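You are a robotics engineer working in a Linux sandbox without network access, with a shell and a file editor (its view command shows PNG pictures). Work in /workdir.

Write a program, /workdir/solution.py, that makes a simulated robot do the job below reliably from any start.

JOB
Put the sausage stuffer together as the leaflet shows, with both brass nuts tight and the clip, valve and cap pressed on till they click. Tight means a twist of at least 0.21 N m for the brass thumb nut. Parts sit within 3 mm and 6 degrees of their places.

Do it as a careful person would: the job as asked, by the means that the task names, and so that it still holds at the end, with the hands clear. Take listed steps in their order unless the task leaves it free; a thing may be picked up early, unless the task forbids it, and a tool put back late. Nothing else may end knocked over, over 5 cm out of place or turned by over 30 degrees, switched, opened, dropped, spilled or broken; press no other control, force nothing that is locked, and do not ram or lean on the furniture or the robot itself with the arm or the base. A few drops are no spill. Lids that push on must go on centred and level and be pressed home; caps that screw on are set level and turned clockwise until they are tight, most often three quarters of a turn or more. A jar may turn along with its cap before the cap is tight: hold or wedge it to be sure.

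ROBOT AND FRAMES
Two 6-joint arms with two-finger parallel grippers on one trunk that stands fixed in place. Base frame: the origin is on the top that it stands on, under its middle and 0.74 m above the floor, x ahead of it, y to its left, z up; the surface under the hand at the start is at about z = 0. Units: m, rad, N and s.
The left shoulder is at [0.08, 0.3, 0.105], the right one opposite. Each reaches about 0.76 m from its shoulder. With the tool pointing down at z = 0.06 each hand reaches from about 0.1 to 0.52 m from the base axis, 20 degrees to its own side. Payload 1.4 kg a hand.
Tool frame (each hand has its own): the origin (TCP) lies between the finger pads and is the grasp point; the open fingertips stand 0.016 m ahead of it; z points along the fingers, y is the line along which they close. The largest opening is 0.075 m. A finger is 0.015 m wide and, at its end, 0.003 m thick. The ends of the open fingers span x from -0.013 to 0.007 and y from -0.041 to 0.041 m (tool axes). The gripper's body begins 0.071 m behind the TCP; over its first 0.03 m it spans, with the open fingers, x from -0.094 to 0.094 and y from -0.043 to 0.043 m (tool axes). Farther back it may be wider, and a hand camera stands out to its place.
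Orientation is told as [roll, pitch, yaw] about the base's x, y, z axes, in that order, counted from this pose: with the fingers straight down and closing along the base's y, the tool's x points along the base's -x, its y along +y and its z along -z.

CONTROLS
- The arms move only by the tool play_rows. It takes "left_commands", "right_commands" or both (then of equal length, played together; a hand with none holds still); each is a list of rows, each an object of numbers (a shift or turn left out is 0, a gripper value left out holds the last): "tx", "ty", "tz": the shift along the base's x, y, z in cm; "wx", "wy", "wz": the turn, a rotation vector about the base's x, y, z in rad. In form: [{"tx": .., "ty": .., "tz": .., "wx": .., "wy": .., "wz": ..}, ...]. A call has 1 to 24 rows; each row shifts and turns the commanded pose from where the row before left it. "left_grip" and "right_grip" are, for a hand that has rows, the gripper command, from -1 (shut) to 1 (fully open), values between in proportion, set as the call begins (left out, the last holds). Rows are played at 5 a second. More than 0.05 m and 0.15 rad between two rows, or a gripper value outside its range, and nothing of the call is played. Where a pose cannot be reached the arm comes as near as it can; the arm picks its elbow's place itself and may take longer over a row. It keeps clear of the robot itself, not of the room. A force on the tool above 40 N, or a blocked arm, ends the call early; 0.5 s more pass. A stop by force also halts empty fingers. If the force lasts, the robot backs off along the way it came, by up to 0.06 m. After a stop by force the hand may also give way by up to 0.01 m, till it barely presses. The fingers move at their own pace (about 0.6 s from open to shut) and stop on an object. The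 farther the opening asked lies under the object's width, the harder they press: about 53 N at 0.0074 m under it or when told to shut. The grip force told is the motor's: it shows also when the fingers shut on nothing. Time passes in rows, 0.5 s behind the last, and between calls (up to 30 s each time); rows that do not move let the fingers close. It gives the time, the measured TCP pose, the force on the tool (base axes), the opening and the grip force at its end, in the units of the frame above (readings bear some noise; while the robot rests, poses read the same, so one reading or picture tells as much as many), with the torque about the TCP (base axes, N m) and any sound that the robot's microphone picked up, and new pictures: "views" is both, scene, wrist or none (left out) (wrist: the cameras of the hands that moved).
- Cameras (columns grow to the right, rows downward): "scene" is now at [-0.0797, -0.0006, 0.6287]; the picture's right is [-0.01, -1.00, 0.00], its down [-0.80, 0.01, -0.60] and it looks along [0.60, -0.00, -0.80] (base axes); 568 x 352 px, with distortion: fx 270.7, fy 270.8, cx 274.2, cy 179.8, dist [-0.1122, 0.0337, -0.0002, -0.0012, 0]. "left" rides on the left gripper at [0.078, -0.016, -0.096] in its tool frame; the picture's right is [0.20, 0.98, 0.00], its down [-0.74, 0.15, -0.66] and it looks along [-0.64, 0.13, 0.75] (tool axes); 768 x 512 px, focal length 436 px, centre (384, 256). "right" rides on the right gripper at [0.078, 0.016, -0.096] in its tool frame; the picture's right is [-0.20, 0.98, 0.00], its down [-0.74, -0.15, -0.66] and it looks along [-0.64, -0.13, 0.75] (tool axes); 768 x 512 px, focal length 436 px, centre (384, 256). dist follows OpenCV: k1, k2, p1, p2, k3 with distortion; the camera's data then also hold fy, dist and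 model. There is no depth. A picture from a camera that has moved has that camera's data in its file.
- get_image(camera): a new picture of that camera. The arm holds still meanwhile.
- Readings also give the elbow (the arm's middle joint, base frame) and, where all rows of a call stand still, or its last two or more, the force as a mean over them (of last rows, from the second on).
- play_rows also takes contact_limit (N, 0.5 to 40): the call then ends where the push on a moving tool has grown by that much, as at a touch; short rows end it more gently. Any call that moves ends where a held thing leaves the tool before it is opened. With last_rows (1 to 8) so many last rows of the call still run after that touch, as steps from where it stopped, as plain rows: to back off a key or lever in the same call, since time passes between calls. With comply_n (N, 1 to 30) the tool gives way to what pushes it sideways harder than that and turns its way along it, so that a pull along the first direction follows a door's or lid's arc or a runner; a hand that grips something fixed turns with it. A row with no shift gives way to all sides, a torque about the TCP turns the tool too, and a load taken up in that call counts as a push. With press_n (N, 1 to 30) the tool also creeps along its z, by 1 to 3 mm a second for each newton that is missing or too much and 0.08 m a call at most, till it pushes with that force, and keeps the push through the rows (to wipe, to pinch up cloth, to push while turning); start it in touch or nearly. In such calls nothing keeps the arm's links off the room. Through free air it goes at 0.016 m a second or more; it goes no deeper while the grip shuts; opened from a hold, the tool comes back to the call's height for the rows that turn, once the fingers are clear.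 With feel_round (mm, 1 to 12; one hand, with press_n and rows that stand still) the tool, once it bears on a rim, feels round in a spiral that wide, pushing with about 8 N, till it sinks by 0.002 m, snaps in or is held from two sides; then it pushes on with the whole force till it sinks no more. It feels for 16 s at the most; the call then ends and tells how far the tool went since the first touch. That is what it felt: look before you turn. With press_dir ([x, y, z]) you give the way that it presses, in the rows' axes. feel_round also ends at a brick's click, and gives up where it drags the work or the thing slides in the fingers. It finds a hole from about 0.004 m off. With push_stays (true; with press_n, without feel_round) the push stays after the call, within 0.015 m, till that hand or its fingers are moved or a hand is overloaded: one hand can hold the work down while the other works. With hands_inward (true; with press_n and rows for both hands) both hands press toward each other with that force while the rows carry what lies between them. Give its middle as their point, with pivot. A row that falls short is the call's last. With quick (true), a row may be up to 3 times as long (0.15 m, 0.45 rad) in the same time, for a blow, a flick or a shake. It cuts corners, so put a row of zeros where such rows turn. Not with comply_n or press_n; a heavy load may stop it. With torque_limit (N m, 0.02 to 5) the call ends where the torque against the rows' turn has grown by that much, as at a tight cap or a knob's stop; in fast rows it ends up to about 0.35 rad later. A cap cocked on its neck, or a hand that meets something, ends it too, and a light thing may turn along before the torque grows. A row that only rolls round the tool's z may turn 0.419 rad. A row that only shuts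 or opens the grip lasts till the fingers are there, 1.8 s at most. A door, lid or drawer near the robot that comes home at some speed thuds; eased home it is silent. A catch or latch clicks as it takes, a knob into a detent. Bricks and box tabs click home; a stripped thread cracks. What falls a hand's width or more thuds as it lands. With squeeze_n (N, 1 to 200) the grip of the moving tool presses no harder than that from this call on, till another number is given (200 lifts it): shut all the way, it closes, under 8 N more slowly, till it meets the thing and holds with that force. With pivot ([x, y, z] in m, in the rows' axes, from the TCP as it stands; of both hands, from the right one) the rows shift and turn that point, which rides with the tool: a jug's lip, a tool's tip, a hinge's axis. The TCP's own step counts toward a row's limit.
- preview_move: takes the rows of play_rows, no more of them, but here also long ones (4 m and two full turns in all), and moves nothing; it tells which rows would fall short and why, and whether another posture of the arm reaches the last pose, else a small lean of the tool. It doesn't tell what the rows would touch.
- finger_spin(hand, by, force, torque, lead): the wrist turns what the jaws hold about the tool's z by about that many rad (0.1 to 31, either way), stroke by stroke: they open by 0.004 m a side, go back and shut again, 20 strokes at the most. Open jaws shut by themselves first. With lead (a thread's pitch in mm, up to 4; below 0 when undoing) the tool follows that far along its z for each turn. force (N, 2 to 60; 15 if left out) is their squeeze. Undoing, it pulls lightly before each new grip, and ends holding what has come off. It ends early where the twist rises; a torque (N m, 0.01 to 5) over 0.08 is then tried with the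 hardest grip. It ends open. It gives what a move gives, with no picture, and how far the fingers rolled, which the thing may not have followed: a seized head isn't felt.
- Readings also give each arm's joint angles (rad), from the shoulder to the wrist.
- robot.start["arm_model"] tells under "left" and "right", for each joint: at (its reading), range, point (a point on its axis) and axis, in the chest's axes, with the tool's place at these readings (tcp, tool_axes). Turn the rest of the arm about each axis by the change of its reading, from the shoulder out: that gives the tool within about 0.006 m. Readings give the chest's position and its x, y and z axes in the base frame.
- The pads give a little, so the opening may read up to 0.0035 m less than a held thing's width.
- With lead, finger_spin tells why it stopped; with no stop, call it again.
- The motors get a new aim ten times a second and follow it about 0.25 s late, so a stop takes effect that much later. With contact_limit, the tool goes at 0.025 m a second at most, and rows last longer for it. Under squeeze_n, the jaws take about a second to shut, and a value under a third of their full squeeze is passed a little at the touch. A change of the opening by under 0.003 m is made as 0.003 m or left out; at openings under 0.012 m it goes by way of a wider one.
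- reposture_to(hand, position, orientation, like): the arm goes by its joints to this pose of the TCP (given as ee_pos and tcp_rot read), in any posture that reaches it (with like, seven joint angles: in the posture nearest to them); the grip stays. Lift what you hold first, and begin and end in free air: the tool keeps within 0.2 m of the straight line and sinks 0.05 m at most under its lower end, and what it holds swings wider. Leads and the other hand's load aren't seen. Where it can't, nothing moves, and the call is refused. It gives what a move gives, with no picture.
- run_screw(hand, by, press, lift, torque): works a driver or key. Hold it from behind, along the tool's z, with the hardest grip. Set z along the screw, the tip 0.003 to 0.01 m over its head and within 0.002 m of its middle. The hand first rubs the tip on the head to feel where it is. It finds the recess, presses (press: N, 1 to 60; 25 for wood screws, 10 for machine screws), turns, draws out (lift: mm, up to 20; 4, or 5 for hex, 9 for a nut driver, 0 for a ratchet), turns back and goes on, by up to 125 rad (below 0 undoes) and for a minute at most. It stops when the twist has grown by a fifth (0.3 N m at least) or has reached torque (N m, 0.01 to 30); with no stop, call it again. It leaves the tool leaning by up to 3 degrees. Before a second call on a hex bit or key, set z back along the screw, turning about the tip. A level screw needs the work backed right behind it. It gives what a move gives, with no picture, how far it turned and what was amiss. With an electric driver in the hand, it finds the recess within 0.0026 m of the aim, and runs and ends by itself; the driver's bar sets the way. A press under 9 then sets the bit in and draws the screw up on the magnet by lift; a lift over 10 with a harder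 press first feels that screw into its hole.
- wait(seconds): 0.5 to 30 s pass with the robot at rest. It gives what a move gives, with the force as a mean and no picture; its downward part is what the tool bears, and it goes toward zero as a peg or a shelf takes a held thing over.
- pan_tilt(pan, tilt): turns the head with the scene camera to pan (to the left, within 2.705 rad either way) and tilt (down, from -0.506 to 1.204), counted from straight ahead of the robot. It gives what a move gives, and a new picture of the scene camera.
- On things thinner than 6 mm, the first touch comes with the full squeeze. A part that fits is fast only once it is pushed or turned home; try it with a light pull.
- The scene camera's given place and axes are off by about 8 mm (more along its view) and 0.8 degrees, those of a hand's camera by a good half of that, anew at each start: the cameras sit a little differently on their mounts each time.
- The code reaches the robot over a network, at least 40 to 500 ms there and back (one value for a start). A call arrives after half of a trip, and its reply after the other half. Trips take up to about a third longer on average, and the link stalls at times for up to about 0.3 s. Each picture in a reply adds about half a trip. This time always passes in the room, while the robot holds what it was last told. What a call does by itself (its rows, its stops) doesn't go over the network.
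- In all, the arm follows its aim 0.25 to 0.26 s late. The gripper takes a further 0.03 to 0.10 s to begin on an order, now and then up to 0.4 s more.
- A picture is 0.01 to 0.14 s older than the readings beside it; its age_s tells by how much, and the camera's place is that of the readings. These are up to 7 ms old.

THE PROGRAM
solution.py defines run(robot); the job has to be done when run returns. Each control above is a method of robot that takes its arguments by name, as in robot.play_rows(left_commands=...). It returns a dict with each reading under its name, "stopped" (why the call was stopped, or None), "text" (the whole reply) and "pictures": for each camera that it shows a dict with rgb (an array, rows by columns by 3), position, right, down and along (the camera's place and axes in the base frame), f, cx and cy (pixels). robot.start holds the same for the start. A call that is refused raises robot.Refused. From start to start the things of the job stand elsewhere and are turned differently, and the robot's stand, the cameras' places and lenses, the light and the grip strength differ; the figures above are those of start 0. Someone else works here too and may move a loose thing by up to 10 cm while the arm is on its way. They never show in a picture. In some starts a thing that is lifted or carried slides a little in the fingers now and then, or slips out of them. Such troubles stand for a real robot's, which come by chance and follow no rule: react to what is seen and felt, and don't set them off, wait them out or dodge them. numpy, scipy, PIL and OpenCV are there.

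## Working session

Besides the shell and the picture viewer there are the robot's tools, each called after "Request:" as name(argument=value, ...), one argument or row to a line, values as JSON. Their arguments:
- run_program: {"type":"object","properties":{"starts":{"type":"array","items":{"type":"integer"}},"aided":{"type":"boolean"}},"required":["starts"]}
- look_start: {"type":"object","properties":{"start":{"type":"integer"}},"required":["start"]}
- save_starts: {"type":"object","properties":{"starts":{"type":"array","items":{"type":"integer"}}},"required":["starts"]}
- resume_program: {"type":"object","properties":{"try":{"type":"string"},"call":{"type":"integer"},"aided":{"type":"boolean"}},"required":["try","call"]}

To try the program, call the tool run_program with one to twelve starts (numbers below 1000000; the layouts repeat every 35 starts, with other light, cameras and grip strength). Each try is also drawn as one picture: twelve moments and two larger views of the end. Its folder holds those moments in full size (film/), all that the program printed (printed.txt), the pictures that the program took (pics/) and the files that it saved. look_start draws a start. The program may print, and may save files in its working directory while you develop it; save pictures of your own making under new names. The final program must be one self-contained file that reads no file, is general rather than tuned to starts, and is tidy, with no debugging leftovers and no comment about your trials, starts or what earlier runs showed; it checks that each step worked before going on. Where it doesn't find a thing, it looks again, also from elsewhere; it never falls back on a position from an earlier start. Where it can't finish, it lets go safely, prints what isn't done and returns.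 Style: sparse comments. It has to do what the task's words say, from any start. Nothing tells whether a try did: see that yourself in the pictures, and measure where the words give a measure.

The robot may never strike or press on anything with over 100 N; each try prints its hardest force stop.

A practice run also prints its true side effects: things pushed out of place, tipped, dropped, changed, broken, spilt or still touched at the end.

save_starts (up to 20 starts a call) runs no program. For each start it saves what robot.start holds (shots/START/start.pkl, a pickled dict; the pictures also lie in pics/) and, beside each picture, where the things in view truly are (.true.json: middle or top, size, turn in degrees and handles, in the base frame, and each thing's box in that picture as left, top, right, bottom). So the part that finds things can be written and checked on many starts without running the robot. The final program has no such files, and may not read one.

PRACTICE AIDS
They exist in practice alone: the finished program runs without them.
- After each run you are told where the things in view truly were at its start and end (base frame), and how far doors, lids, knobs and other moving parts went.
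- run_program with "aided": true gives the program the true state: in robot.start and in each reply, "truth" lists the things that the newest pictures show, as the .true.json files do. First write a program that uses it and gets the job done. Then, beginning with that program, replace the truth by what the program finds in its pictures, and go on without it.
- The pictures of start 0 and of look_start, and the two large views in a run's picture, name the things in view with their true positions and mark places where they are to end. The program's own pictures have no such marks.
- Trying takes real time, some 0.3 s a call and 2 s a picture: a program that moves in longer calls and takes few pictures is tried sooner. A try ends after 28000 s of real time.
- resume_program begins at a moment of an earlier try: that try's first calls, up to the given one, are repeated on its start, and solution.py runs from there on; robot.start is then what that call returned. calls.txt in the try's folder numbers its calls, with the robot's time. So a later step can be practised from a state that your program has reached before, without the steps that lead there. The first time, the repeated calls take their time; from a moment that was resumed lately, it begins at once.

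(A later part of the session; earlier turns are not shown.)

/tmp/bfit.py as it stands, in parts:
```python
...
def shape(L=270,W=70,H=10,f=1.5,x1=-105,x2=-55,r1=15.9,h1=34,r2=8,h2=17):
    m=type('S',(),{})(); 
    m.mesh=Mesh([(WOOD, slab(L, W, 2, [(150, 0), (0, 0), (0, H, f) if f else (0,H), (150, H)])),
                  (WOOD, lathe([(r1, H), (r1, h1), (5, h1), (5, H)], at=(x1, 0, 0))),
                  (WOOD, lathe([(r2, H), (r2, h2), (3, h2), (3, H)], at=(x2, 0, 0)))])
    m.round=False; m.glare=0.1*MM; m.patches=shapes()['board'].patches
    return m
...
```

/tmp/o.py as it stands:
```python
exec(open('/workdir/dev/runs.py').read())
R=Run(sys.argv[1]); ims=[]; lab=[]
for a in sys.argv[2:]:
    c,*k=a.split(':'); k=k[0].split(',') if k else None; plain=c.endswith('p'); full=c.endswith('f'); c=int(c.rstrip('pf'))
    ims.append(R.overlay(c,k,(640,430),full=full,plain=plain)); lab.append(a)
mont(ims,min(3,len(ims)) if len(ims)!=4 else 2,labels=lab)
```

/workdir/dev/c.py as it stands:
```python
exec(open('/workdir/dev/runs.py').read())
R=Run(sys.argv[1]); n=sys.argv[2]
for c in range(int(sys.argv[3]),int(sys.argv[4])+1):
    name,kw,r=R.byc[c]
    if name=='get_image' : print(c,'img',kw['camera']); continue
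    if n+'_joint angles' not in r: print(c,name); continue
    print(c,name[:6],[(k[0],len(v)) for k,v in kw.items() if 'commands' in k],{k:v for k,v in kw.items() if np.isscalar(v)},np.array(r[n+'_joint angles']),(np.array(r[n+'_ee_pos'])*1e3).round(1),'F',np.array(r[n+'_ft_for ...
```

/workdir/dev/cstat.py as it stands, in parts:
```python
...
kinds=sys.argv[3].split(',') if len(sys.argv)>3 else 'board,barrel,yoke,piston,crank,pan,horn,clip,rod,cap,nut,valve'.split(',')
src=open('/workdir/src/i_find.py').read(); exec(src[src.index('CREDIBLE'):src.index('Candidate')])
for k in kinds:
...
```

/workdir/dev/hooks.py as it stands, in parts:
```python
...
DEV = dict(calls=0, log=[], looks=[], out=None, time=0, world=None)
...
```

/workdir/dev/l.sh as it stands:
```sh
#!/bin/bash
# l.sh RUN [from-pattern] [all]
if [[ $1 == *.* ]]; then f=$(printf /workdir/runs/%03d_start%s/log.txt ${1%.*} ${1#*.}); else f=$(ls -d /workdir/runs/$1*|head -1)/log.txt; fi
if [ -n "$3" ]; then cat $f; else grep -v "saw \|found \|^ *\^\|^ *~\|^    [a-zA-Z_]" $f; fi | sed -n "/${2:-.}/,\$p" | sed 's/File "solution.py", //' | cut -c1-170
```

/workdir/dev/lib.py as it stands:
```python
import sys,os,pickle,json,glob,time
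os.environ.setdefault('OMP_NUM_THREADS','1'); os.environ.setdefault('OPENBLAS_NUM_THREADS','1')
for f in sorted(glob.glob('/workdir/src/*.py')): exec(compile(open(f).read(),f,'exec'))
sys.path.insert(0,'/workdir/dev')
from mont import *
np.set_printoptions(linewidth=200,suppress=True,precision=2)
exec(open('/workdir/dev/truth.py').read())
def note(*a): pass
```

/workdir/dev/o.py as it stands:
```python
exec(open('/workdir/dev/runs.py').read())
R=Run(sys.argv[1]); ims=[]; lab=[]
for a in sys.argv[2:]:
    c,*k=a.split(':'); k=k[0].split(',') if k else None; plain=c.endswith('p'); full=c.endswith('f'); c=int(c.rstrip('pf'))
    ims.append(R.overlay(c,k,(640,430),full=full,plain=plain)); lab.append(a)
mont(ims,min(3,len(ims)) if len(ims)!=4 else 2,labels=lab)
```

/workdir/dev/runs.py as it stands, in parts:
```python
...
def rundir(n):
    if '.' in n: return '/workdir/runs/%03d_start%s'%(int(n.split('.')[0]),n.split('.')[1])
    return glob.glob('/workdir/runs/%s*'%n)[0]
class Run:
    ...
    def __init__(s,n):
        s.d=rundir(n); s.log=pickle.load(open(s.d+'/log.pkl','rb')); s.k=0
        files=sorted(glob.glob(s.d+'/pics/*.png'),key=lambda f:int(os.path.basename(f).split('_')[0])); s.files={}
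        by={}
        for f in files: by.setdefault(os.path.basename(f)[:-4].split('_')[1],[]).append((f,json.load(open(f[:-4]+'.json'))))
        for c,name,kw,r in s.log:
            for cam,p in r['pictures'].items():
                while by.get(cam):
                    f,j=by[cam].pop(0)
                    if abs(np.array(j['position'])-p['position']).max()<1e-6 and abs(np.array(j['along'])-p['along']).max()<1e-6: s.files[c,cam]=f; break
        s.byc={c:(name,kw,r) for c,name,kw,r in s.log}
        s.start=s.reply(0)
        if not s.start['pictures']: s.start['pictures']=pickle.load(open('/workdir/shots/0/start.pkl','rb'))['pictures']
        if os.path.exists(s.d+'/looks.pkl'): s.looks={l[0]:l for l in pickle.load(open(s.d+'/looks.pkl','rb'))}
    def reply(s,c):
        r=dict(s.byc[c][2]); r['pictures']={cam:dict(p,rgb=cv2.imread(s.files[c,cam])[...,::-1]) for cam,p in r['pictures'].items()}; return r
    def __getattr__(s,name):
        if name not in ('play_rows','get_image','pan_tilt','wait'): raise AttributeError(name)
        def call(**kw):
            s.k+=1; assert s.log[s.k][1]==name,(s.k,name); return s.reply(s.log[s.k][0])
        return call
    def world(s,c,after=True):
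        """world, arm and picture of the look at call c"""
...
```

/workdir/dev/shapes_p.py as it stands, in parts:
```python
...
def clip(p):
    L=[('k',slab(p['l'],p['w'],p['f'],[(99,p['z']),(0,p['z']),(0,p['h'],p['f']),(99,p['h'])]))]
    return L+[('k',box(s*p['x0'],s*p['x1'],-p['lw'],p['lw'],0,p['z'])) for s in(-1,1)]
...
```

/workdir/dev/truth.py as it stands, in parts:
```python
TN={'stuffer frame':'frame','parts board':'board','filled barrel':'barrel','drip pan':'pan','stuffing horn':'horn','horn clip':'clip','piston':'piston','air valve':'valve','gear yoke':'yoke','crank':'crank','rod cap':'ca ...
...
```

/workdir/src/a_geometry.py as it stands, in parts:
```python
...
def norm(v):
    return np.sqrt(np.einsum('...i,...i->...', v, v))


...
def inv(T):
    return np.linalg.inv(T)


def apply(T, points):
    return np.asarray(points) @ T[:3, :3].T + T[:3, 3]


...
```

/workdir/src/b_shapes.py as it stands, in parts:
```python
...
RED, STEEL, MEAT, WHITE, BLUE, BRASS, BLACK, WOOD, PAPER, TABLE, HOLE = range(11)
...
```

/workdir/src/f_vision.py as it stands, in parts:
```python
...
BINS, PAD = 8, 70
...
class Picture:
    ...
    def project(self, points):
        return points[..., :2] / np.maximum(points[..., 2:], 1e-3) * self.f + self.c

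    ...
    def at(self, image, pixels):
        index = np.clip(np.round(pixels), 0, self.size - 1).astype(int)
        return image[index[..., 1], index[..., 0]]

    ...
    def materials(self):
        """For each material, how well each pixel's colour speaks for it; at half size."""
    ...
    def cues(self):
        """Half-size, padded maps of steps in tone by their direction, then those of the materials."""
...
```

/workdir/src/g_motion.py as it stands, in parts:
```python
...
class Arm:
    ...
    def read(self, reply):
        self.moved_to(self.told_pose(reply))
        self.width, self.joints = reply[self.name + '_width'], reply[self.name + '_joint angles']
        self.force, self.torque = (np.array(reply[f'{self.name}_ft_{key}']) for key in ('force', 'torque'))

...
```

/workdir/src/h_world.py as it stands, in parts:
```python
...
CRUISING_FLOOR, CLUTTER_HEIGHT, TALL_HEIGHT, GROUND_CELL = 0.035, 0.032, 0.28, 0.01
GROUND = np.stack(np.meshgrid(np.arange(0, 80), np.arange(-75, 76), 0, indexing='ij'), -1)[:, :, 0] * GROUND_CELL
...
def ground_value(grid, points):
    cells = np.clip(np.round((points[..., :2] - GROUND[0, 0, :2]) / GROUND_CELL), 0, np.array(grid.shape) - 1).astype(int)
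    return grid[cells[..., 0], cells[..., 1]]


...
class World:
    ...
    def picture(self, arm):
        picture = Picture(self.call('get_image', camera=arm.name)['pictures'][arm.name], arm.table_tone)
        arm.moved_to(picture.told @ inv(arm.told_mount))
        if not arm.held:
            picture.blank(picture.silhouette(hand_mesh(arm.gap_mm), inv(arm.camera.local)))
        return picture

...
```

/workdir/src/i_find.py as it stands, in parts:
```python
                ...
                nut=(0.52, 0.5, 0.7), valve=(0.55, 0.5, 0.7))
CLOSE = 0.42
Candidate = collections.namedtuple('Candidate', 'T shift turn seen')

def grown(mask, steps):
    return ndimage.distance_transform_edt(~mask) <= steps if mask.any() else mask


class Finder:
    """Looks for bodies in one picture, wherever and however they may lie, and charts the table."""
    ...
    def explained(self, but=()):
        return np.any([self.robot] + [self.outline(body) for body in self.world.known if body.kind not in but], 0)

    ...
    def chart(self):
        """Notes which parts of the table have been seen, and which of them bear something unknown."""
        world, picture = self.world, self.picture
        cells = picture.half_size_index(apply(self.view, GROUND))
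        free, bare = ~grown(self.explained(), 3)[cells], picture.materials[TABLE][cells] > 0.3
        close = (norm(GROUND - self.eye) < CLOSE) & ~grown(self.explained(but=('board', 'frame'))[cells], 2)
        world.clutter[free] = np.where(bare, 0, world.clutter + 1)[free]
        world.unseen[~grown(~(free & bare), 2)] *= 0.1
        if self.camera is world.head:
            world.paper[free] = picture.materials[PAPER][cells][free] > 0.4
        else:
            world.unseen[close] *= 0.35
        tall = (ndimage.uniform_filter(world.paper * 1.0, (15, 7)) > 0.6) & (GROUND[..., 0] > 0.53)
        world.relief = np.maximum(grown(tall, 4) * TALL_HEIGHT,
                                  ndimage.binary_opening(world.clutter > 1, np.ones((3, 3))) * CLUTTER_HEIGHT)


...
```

View /tmp/m.png

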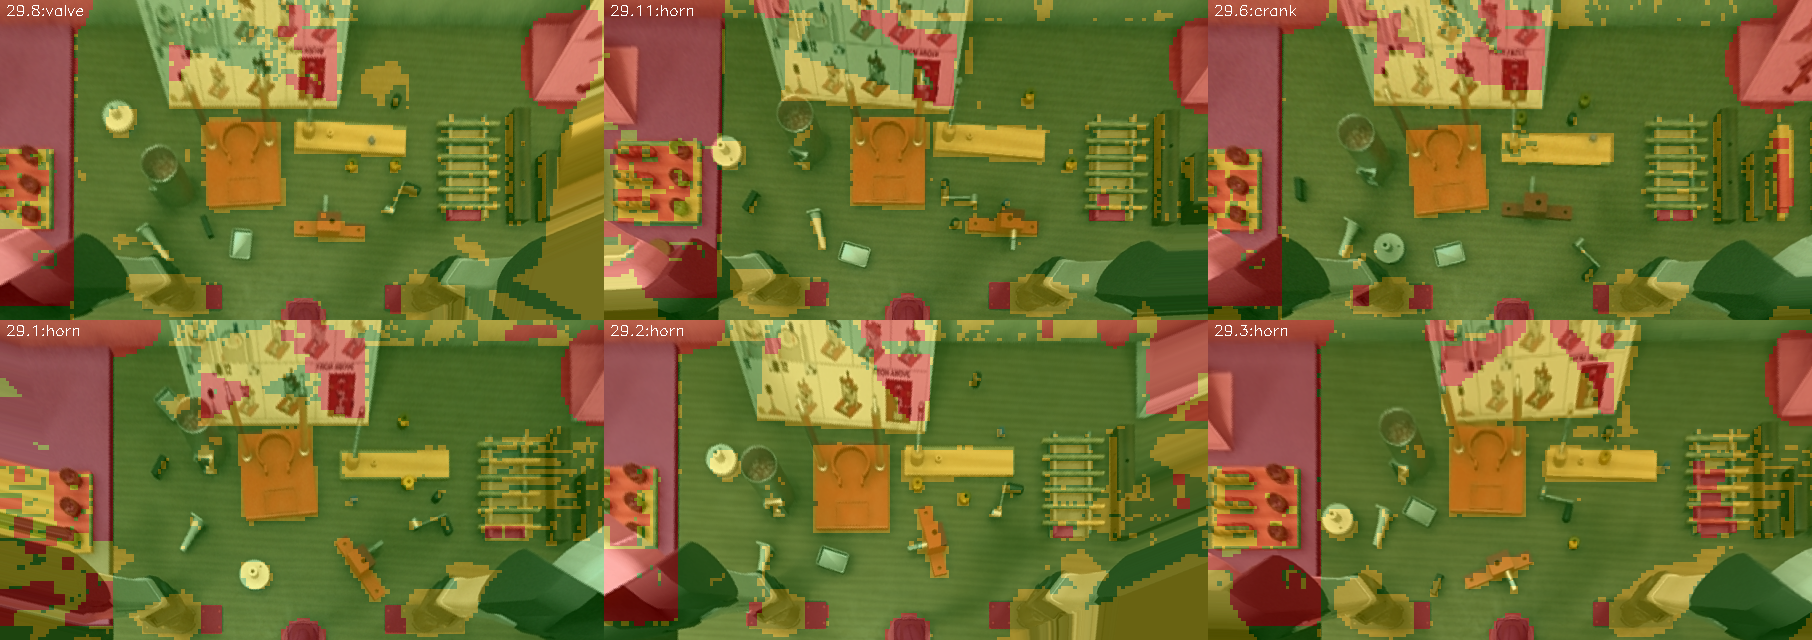

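```bash
cd /workdir && cat > /tmp/b5.py <<'E'
exec(open('/workdir/dev/runs.py').read())
np.set_printoptions(linewidth=200,suppress=True,precision=3)
L=pickle.load(open(rundir('29.11')+'/log.pkl','rb')); seen={}
for c,name,kw,r in L:
    for t in r.get('truth') or []:
        if t['name'] not in TN:
            k=(t['name'],tuple(np.round(t['centre'],3)))
            if k not in seen: seen[k]=c; print(c,t['name'],t['centre'],t.get('size'),t.get('yaw'))
E
python3 /tmp/b5.py | head -60; grep "=====" runs/029_start11/log.txt | tr '\n' ' '
```

```text
0 drying arm [0.398, -0.497, 0.019] [0.15, 0.01, 0.01] -90.0
0 drying arm [0.438, -0.497, 0.019] [0.15, 0.01, 0.01] -90.0
4 drying arm [0.278, -0.497, 0.019] [0.15, 0.01, 0.01] -90.0
4 drying arm [0.318, -0.497, 0.019] [0.15, 0.01, 0.01] -90.0
4 drying arm [0.358, -0.497, 0.019] [0.15, 0.01, 0.01] -90.0
13 broccoli rabe bundle [0.253, 0.555, 0.026] [0.04, 0.04, 0.028] -90.0
13 broccoli rabe bundle [0.323, 0.555, 0.026] [0.04, 0.04, 0.028] -20.0
35 broccoli rabe bundle [0.393, 0.555, 0.026] [0.04, 0.04, 0.028] 50.0
57 green pot lid [0.153, 0.615, 0.008] [0.058, 0.057, 0.015] -90.0
76 drying arm [0.478, -0.497, 0.019] [0.15, 0.01, 0.01] -90.0
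101 orange screw cap [0.153, 0.535, 0.008] [0.042, 0.042, 0.015] -90.0
317 serving board [0.323, 0.625, 0.006] [0.21, 0.2, 0.012] -90.0
388 drying arm [0.277, -0.495, 0.027] [0.15, 0.01, 0.01] -92.0
390 drying arm [0.29, -0.484, 0.03] [0.15, 0.01, 0.01] -71.0
391 drying arm [0.29, -0.483, 0.026] [0.15, 0.01, 0.01] -70.0
392 drying arm [0.291, -0.482, 0.023] [0.15, 0.01, 0.01] -65.0
396 drying arm [0.291, -0.482, 0.022] [0.15, 0.01, 0.01] -65.0
623 dowel rest [0.378, -0.497, 0.009] [0.1, 0.25, 0.018] -90.0
#97 345s ===== drip pan #154 432s ===== barrel #195 509s ===== horn #253 609s ===== clip #309 707s ===== piston #356 800s ===== valve #435 971s ===== yoke #477 1051s ===== first nut #615 1423s ===== second nut #778 1830s ===== rod #850 1965s ===== cap #900 2050s ===== crank 
```

```bash
cd /workdir && dev/l.sh 29.11 "= valve" | head -12; python3 dev/c.py 29.11 right 370 392 | cut -c1-170; python3 dev/o.py 29.11 $(python3 - <<'E'
import pickle
print(*['%df'%l[0] for l in pickle.load(open('/workdir/runs/029_start11/looks.pkl','rb')) if 356<l[0]<393][-6:])
E
)
```

```text
#356 800s ===== valve
#357 800s move valve right True
#365 833s pick valve [-0.2 -0.0 0.0 | -0.0 0.0 -0.3] opening 24.00
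#367 836s pick valve [-0.0 0.1 0.1 | -0.0 0.0 -0.4] opening 24.00
#369 841s at grasp [ 1.04 -0.33 -0.18]
#370 843s width 12.50 14
#375 852s       MISSED nut sup 0.36 col 0.92 len 514 sur 3.3  
#378 858s put down [-2.15  0.24 -0.76]
#381 863s       MISSED nut sup 0.38 col 0.91 len 490 sur 2.7  
#382 863s move valve right False
#387 885s pick valve [-0.2 0.0 -0.1 | -0.1 0.0 0.2] opening 21.00
#389 889s       MISSED nut sup 0.34 col 0.96 len 428 sur 0.5  
370 play_r [('r', 1)] {'squeeze_n': 200, 'right_grip': -1.0} [0.14 0.03 0.   2.22 0.85 1.58 0.89] [ 291.3 -234.6   20.6] F [-1.1 -0.9  3.3] T [-0.11  0.01  0.05] 
371 play_r [('r', 7)] {} [ 0.13 -0.02  0.    2.15  0.97  1.58  0.89] [ 290.7 -235.5   48.5] F [ 0.3  0.4 -2.1] T [-0.01 -0.03  0.02] 
372 img right
373 preview_move
374 play_r [('r', 21)] {} [ 0.15  0.03  0.    2.08  0.94  1.58 -0.88] [ 324.1 -294.2   52.9] F [-2.9  0.3 -0.5] T [-0.02  0.1  -0.07] 
375 img right
376 play_r [('r', 5)] {} [ 0.14  0.07  0.    2.14  0.87  1.55 -0.89] [ 319.7 -295.7   28.7] F [-0.4  0.3  1.6] T [-0.07  0.02 -0.04] 
377 play_r [('r', 3)] {} [ 0.14  0.07  0.    2.14  0.87  1.55 -0.89] [ 320.4 -295.6   28.8] F [-3.6 -0.4 -1.1] T [ 0.   -0.01 -0.05] 
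378 play_r [('r', 5)] {'contact_limit': 8} [ 0.13  0.08  0.    2.15  0.85  1.55 -0.9 ] [ 318.9 -296.    21.1] F [-2.6 -0.5  5.1] T [ 0.01  0.04 -0.02] 
379 play_r [('r', 1)] {'squeeze_n': 200, 'right_grip': np.float64(-0.24)} [ 0.14  0.09  0.    2.15  0.84  1.55 -0.9 ] [ 320.6 -295.3   20.2] F [ 0.1 -1.3  2.3] T [ 0.06  
380 play_r [('r', 11)] {} [ 0.13  0.03  0.    2.05  1.01  1.55 -0.9 ] [ 318.5 -296.7   60.8] F [-0.4  0.7 -3.4] T [-0.02  0.   -0.03] 
381 img right
382 img scene
383 preview_move
384 preview_move
385 play_r [('r', 24)] {'squeeze_n': 200, 'right_grip': np.float64(-0.43999999999999995)} [-0.47  0.03  0.    2.12  1.15  1.16  0.41] [ 269.3 -314.9   74.1] F [ 3.8 -2.2 
386 play_r [('r', 19)] {'squeeze_n': 200, 'right_grip': np.float64(-0.43999999999999995)} [-0.83  0.08  0.    2.23  1.11  0.92  1.17] [ 291.1 -355.6   77.4] F [ 0.5 -0.5 
387 img right
388 play_r [('r', 7)] {} [-0.7   0.08  0.    2.39  0.81  0.9   1.36] [ 306.1 -328.1   38.7] F [ 0.8 -2.6 -1.4] T [-0.07  0.06  0.03] 
389 img right
390 play_r [('r', 4)] {'contact_limit': 12} [-0.66  0.09  0.    2.45  0.7   0.9   1.42] [ 308.5 -317.9   24.6] F [ 0.7 -3.3 -1.3] T [-0.01  0.06  0.06] 
391 play_r [('r', 3)] {'contact_limit': 12} [-0.65  0.09  0.    2.44  0.7   0.9   1.43] [ 311.5 -318.8   26.6] F [ 0.  -1.1 -2.2] T [ 0.04 -0.03  0.03] 
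392 play_r [('r', 6)] {'contact_limit': 12} [-0.62  0.09  0.    2.48  0.64  0.9   1.46] [ 312.1 -311.    18.7] F [-1.7 -4.7  7.7] T [-0.99  0.37 -0.21] 
```

View /tmp/m.png

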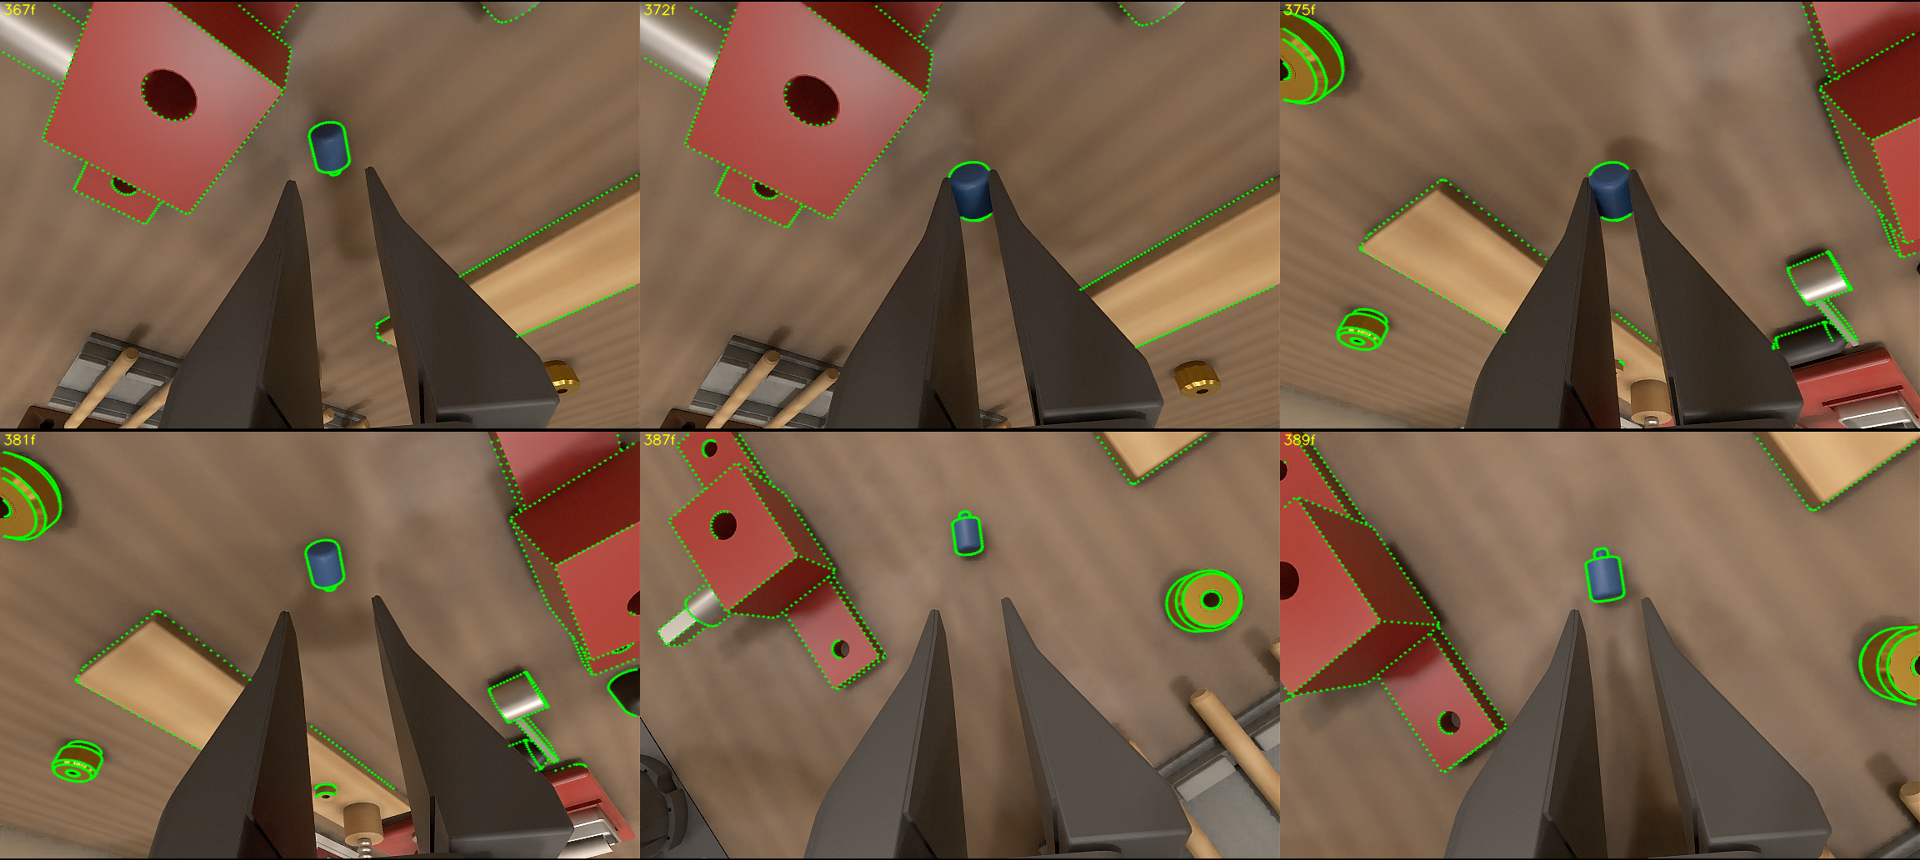

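```bash
cd /workdir && python3 - <<'E'
import sys; sys.path.insert(0,'dev'); from sub import *
sub('src/i_find.py','''        free, bare = ~grown(self.explained(), 3)[cells], picture.materials[TABLE][cells] > 0.3
''','''        plain = (picture.materials[TABLE] > 0.3) & (picture.cues[:BINS, PAD:-PAD, PAD:-PAD].max(0) < EDGE)
        free, bare = ~grown(self.explained(), 4)[cells], ndimage.uniform_filter(plain * 1.0, 5)[cells] > 0.7
''','''        world.relief = np.maximum(grown(tall, 4) * TALL_HEIGHT,
                                  ndimage.binary_opening(world.clutter > 1, np.ones((3, 3))) * CLUTTER_HEIGHT)
''','''        dense = ndimage.binary_opening(ndimage.uniform_filter((world.clutter > 1) * 1.0, 5) > 0.4, np.ones((3, 3)))
        world.relief = np.maximum(grown(tall, 4) * TALL_HEIGHT, grown(dense, 1) * CLUTTER_HEIGHT)
''','CLOSE = 0.42\n','CLOSE, EDGE = 0.42, 0.3\n')
E
cat > dev/maps.py <<'E'
"""maps.py RUN:lastcall ... : charts anew; green bare, yellow clutter without relief, red relief, in a top view"""
exec(open('/workdir/dev/runs.py').read())
EDGE=float(os.environ.get('EDGE',EDGE))
out=[]
for a in sys.argv[1:]:
    n,last=a.split(':'); R=Run(n); keep=None; first=None
    for c,name,kw,r in R.log:
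        if c>int(last): break
        if 'time_s' in r: rd=r
        if name!='get_image': continue
        if c in R.looks: w,arm,pic=R.world(c); cam=arm.camera
        elif kw['camera']=='scene':
            w=R.world(min(R.looks,key=lambda k:abs(k-c)))[0]; cam=w.head; pic=Picture(R.reply(c)['pictures']['scene']); first=first or (pic,w.head.T)
            for arm in w.arms: arm.read(rd)
        else: continue
        if keep: w.clutter,w.paper,w.relief=keep
        if cam is w.head or not w.focus or not arm.held and c<int(os.environ.get('UPTO',130)):
            Finder(w,pic,cam).chart(); keep=w.clutter,w.paper,w.relief
        for b in w.known:
            near=norm(GROUND-b.middle*(1,1,0))-b.shape.mesh.radius
            if b.kind not in DEV.setdefault(a,[]): DEV[a].append(b.kind); w.clutter[near<0.03]=np.minimum(w.clutter[near<0.03],1)
    w.clutter,w.paper,w.relief=keep; pic,H=first
    G=np.stack(np.meshgrid(np.arange(0,80,0.25),np.arange(-75,76,0.25),0,indexing='ij'),-1)[:,:,0]*0.01
    img=pic.at(pic.rgb,pic.project(apply(inv(H),G))).astype(float)
    cl,re_=ground_value(w.clutter,G),ground_value(w.relief,G)
    for m,col in (((cl==0)&(re_==0),(0,160,0)),((cl>0)&(re_==0),(255,255,0)),(re_>0,(255,0,0))): img[m]=0.7*img[m]+0.3*np.array(col)
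    im=np.ascontiguousarray(img[::-1,::-1,::-1].astype(np.uint8)); cv2.putText(im,a,(5,15),0,0.5,(255,255,255)); out.append(im)
while len(out)%3: out.append(out[0]*0)
cv2.imwrite('/tmp/m.png',np.vstack([np.hstack(out[k:k+3]) for k in range(0,len(out),3)]))
E
time python3 dev/maps.py 29.8:430 29.11:360 29.6:400 29.1:400 29.2:200 29.3:200 29.4:200 29.5:150 29.7:150
```

```text
real	2m11.600s
user	2m21.184s
sys	0m4.387s
```

View /tmp/m.png

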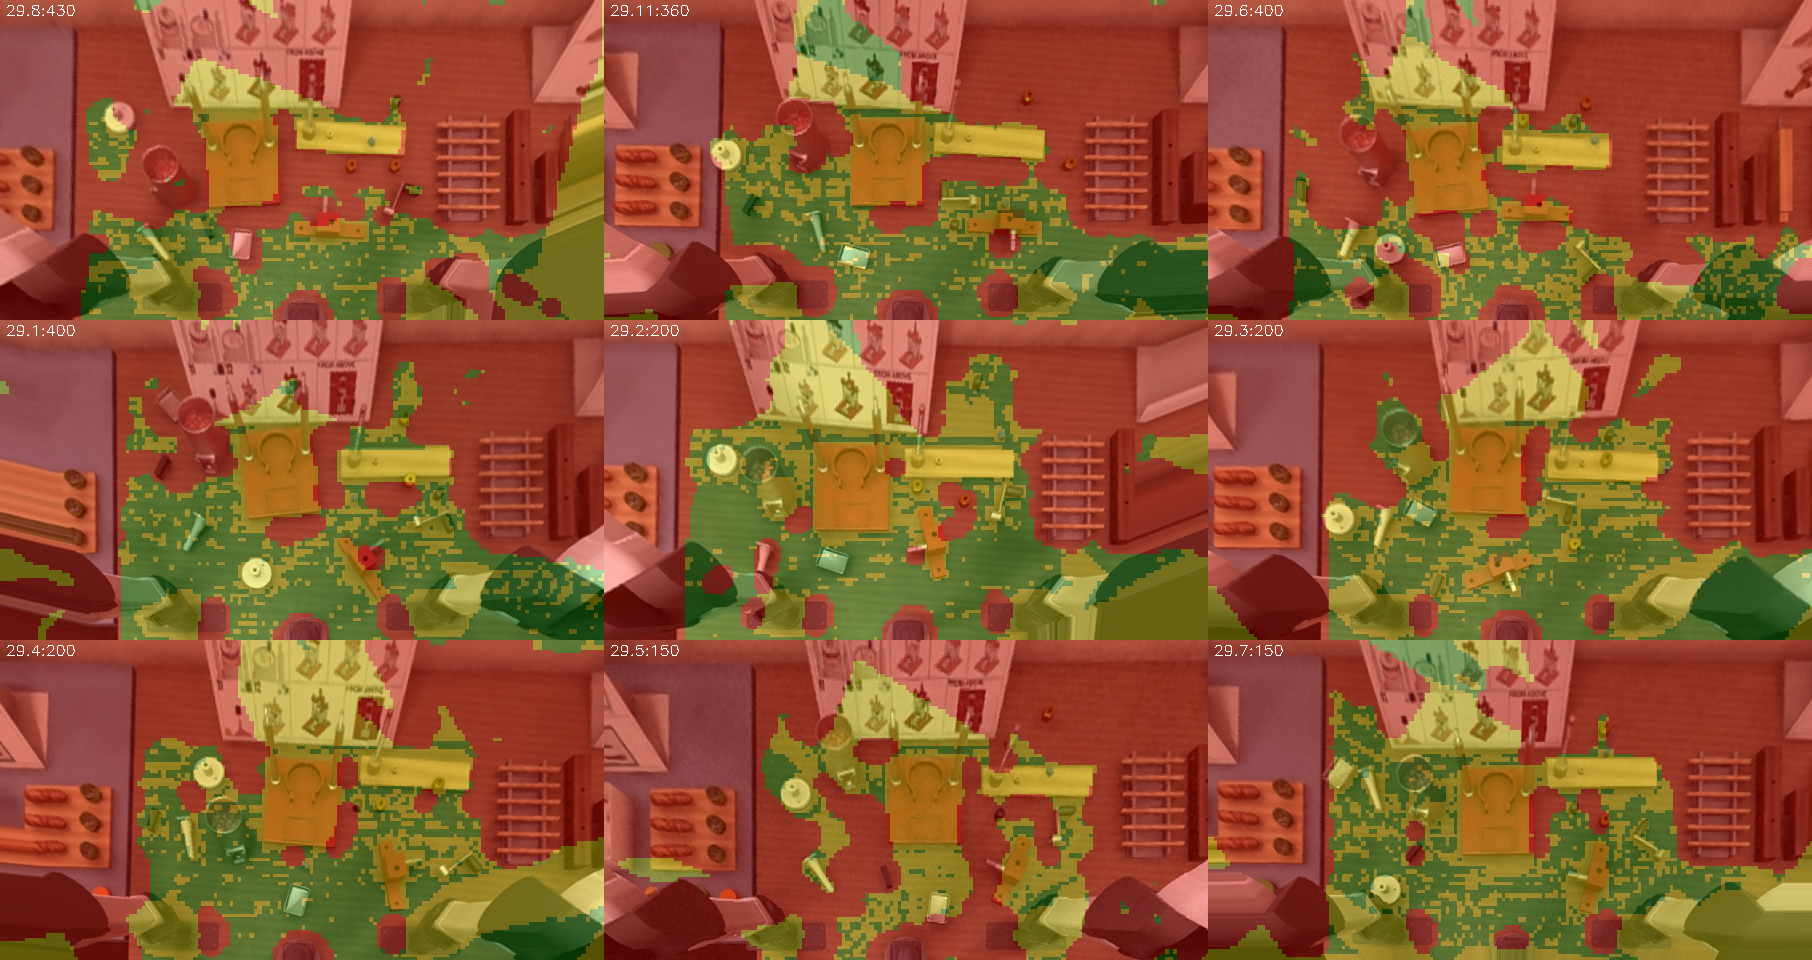

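```bash
cd /workdir && cat > /tmp/e.py <<'E'
exec(open('/workdir/dev/runs.py').read())
out=[]
for n,c,cam in (('29.8',None,'scene'),('29.5',None,'scene'),('29.11',372,'right'),('29.8',458,'right')):
    R=Run(n); c=c or max(c for c,k in R.files if k=='scene' and c<12)
    pic=Picture(R.reply(c)['pictures'][cam]) if cam=='scene' else R.world(c)[2]
    e=pic.cues[:BINS,PAD:-PAD,PAD:-PAD].max(0); img=cv2.resize(pic.rgb,tuple(pic.size//2),interpolation=cv2.INTER_AREA).astype(float)*1.2
    for t,col in ((0.45,(0,255,0)),(0.6,(255,255,0)),(0.75,(255,0,0))): img[e>t]=col
    img[(pic.materials[TABLE]<0.3)&(e<0.45)]=(0,0,255)
    out.append(cv2.resize(img.clip(0,255).astype(np.uint8)[...,::-1],(800,500),interpolation=cv2.INTER_NEAREST))
cv2.imwrite('/tmp/m.png',np.vstack([np.hstack(out[:2]),np.hstack(out[2:])]))
E
python3 /tmp/e.py
```

```text
(no output)
```

View /tmp/m.png

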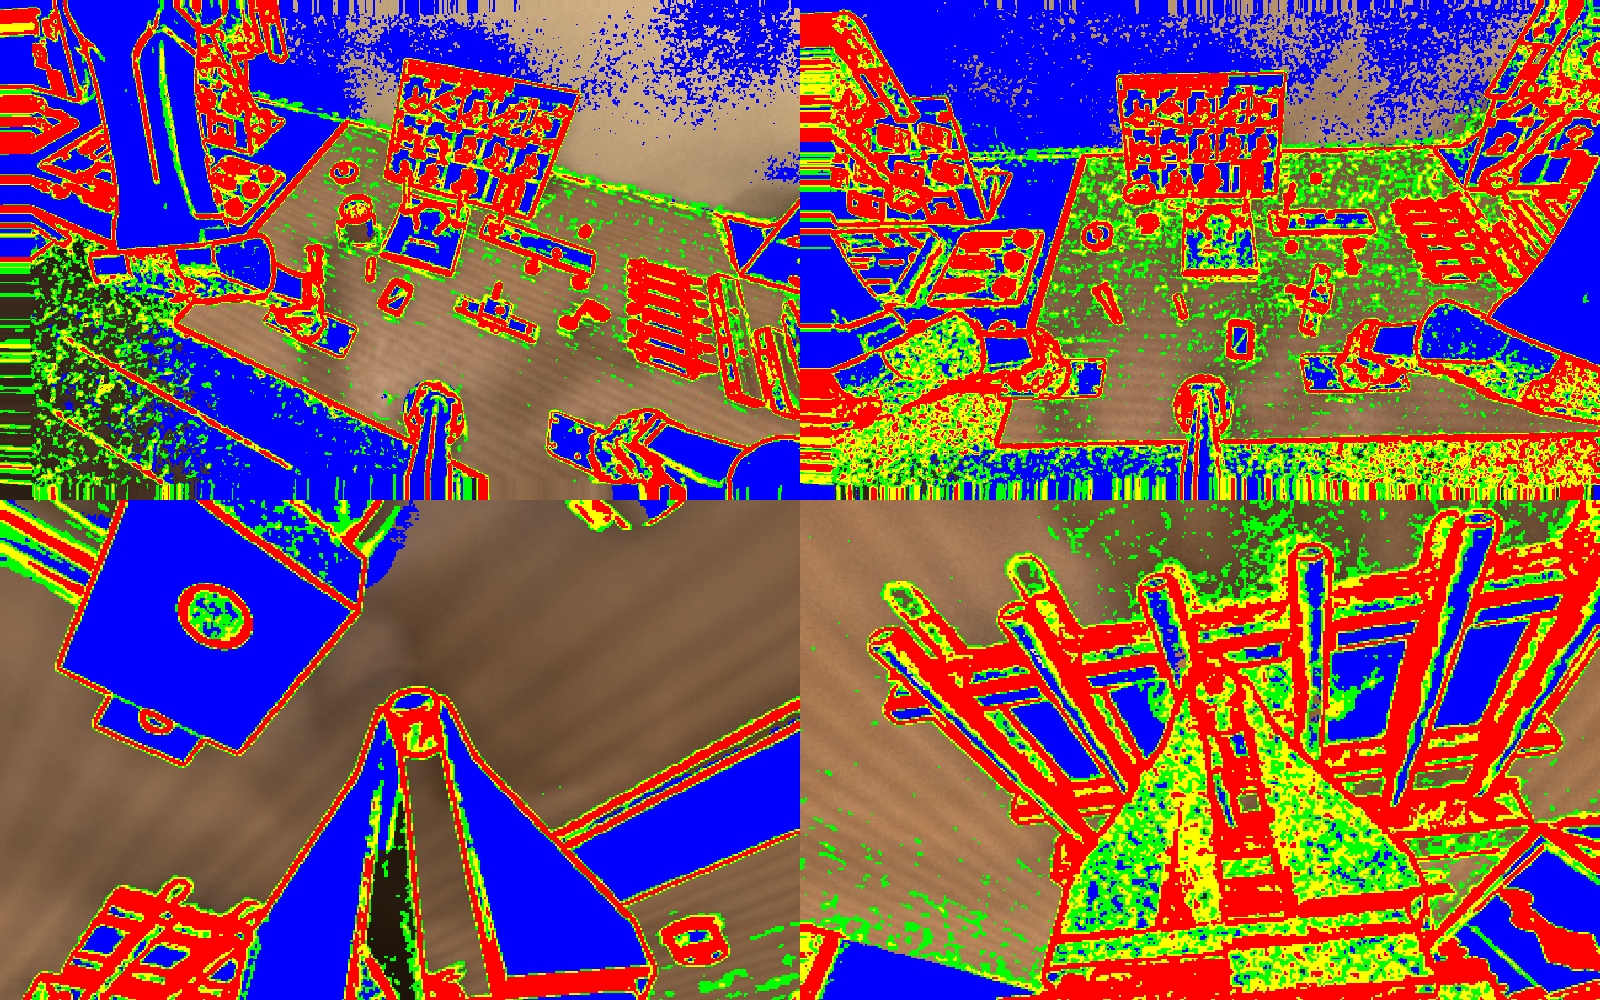

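```bash
cd /workdir && sed -i 's/CLOSE, EDGE = 0.42, 0.3/CLOSE, EDGE = 0.42, 0.72/' src/i_find.py && python3 dev/maps.py 29.8:430 29.11:360 29.6:400 29.1:400 29.2:200 29.3:200 29.4:200 29.5:150 29.7:150
```

```text
(no output)
```

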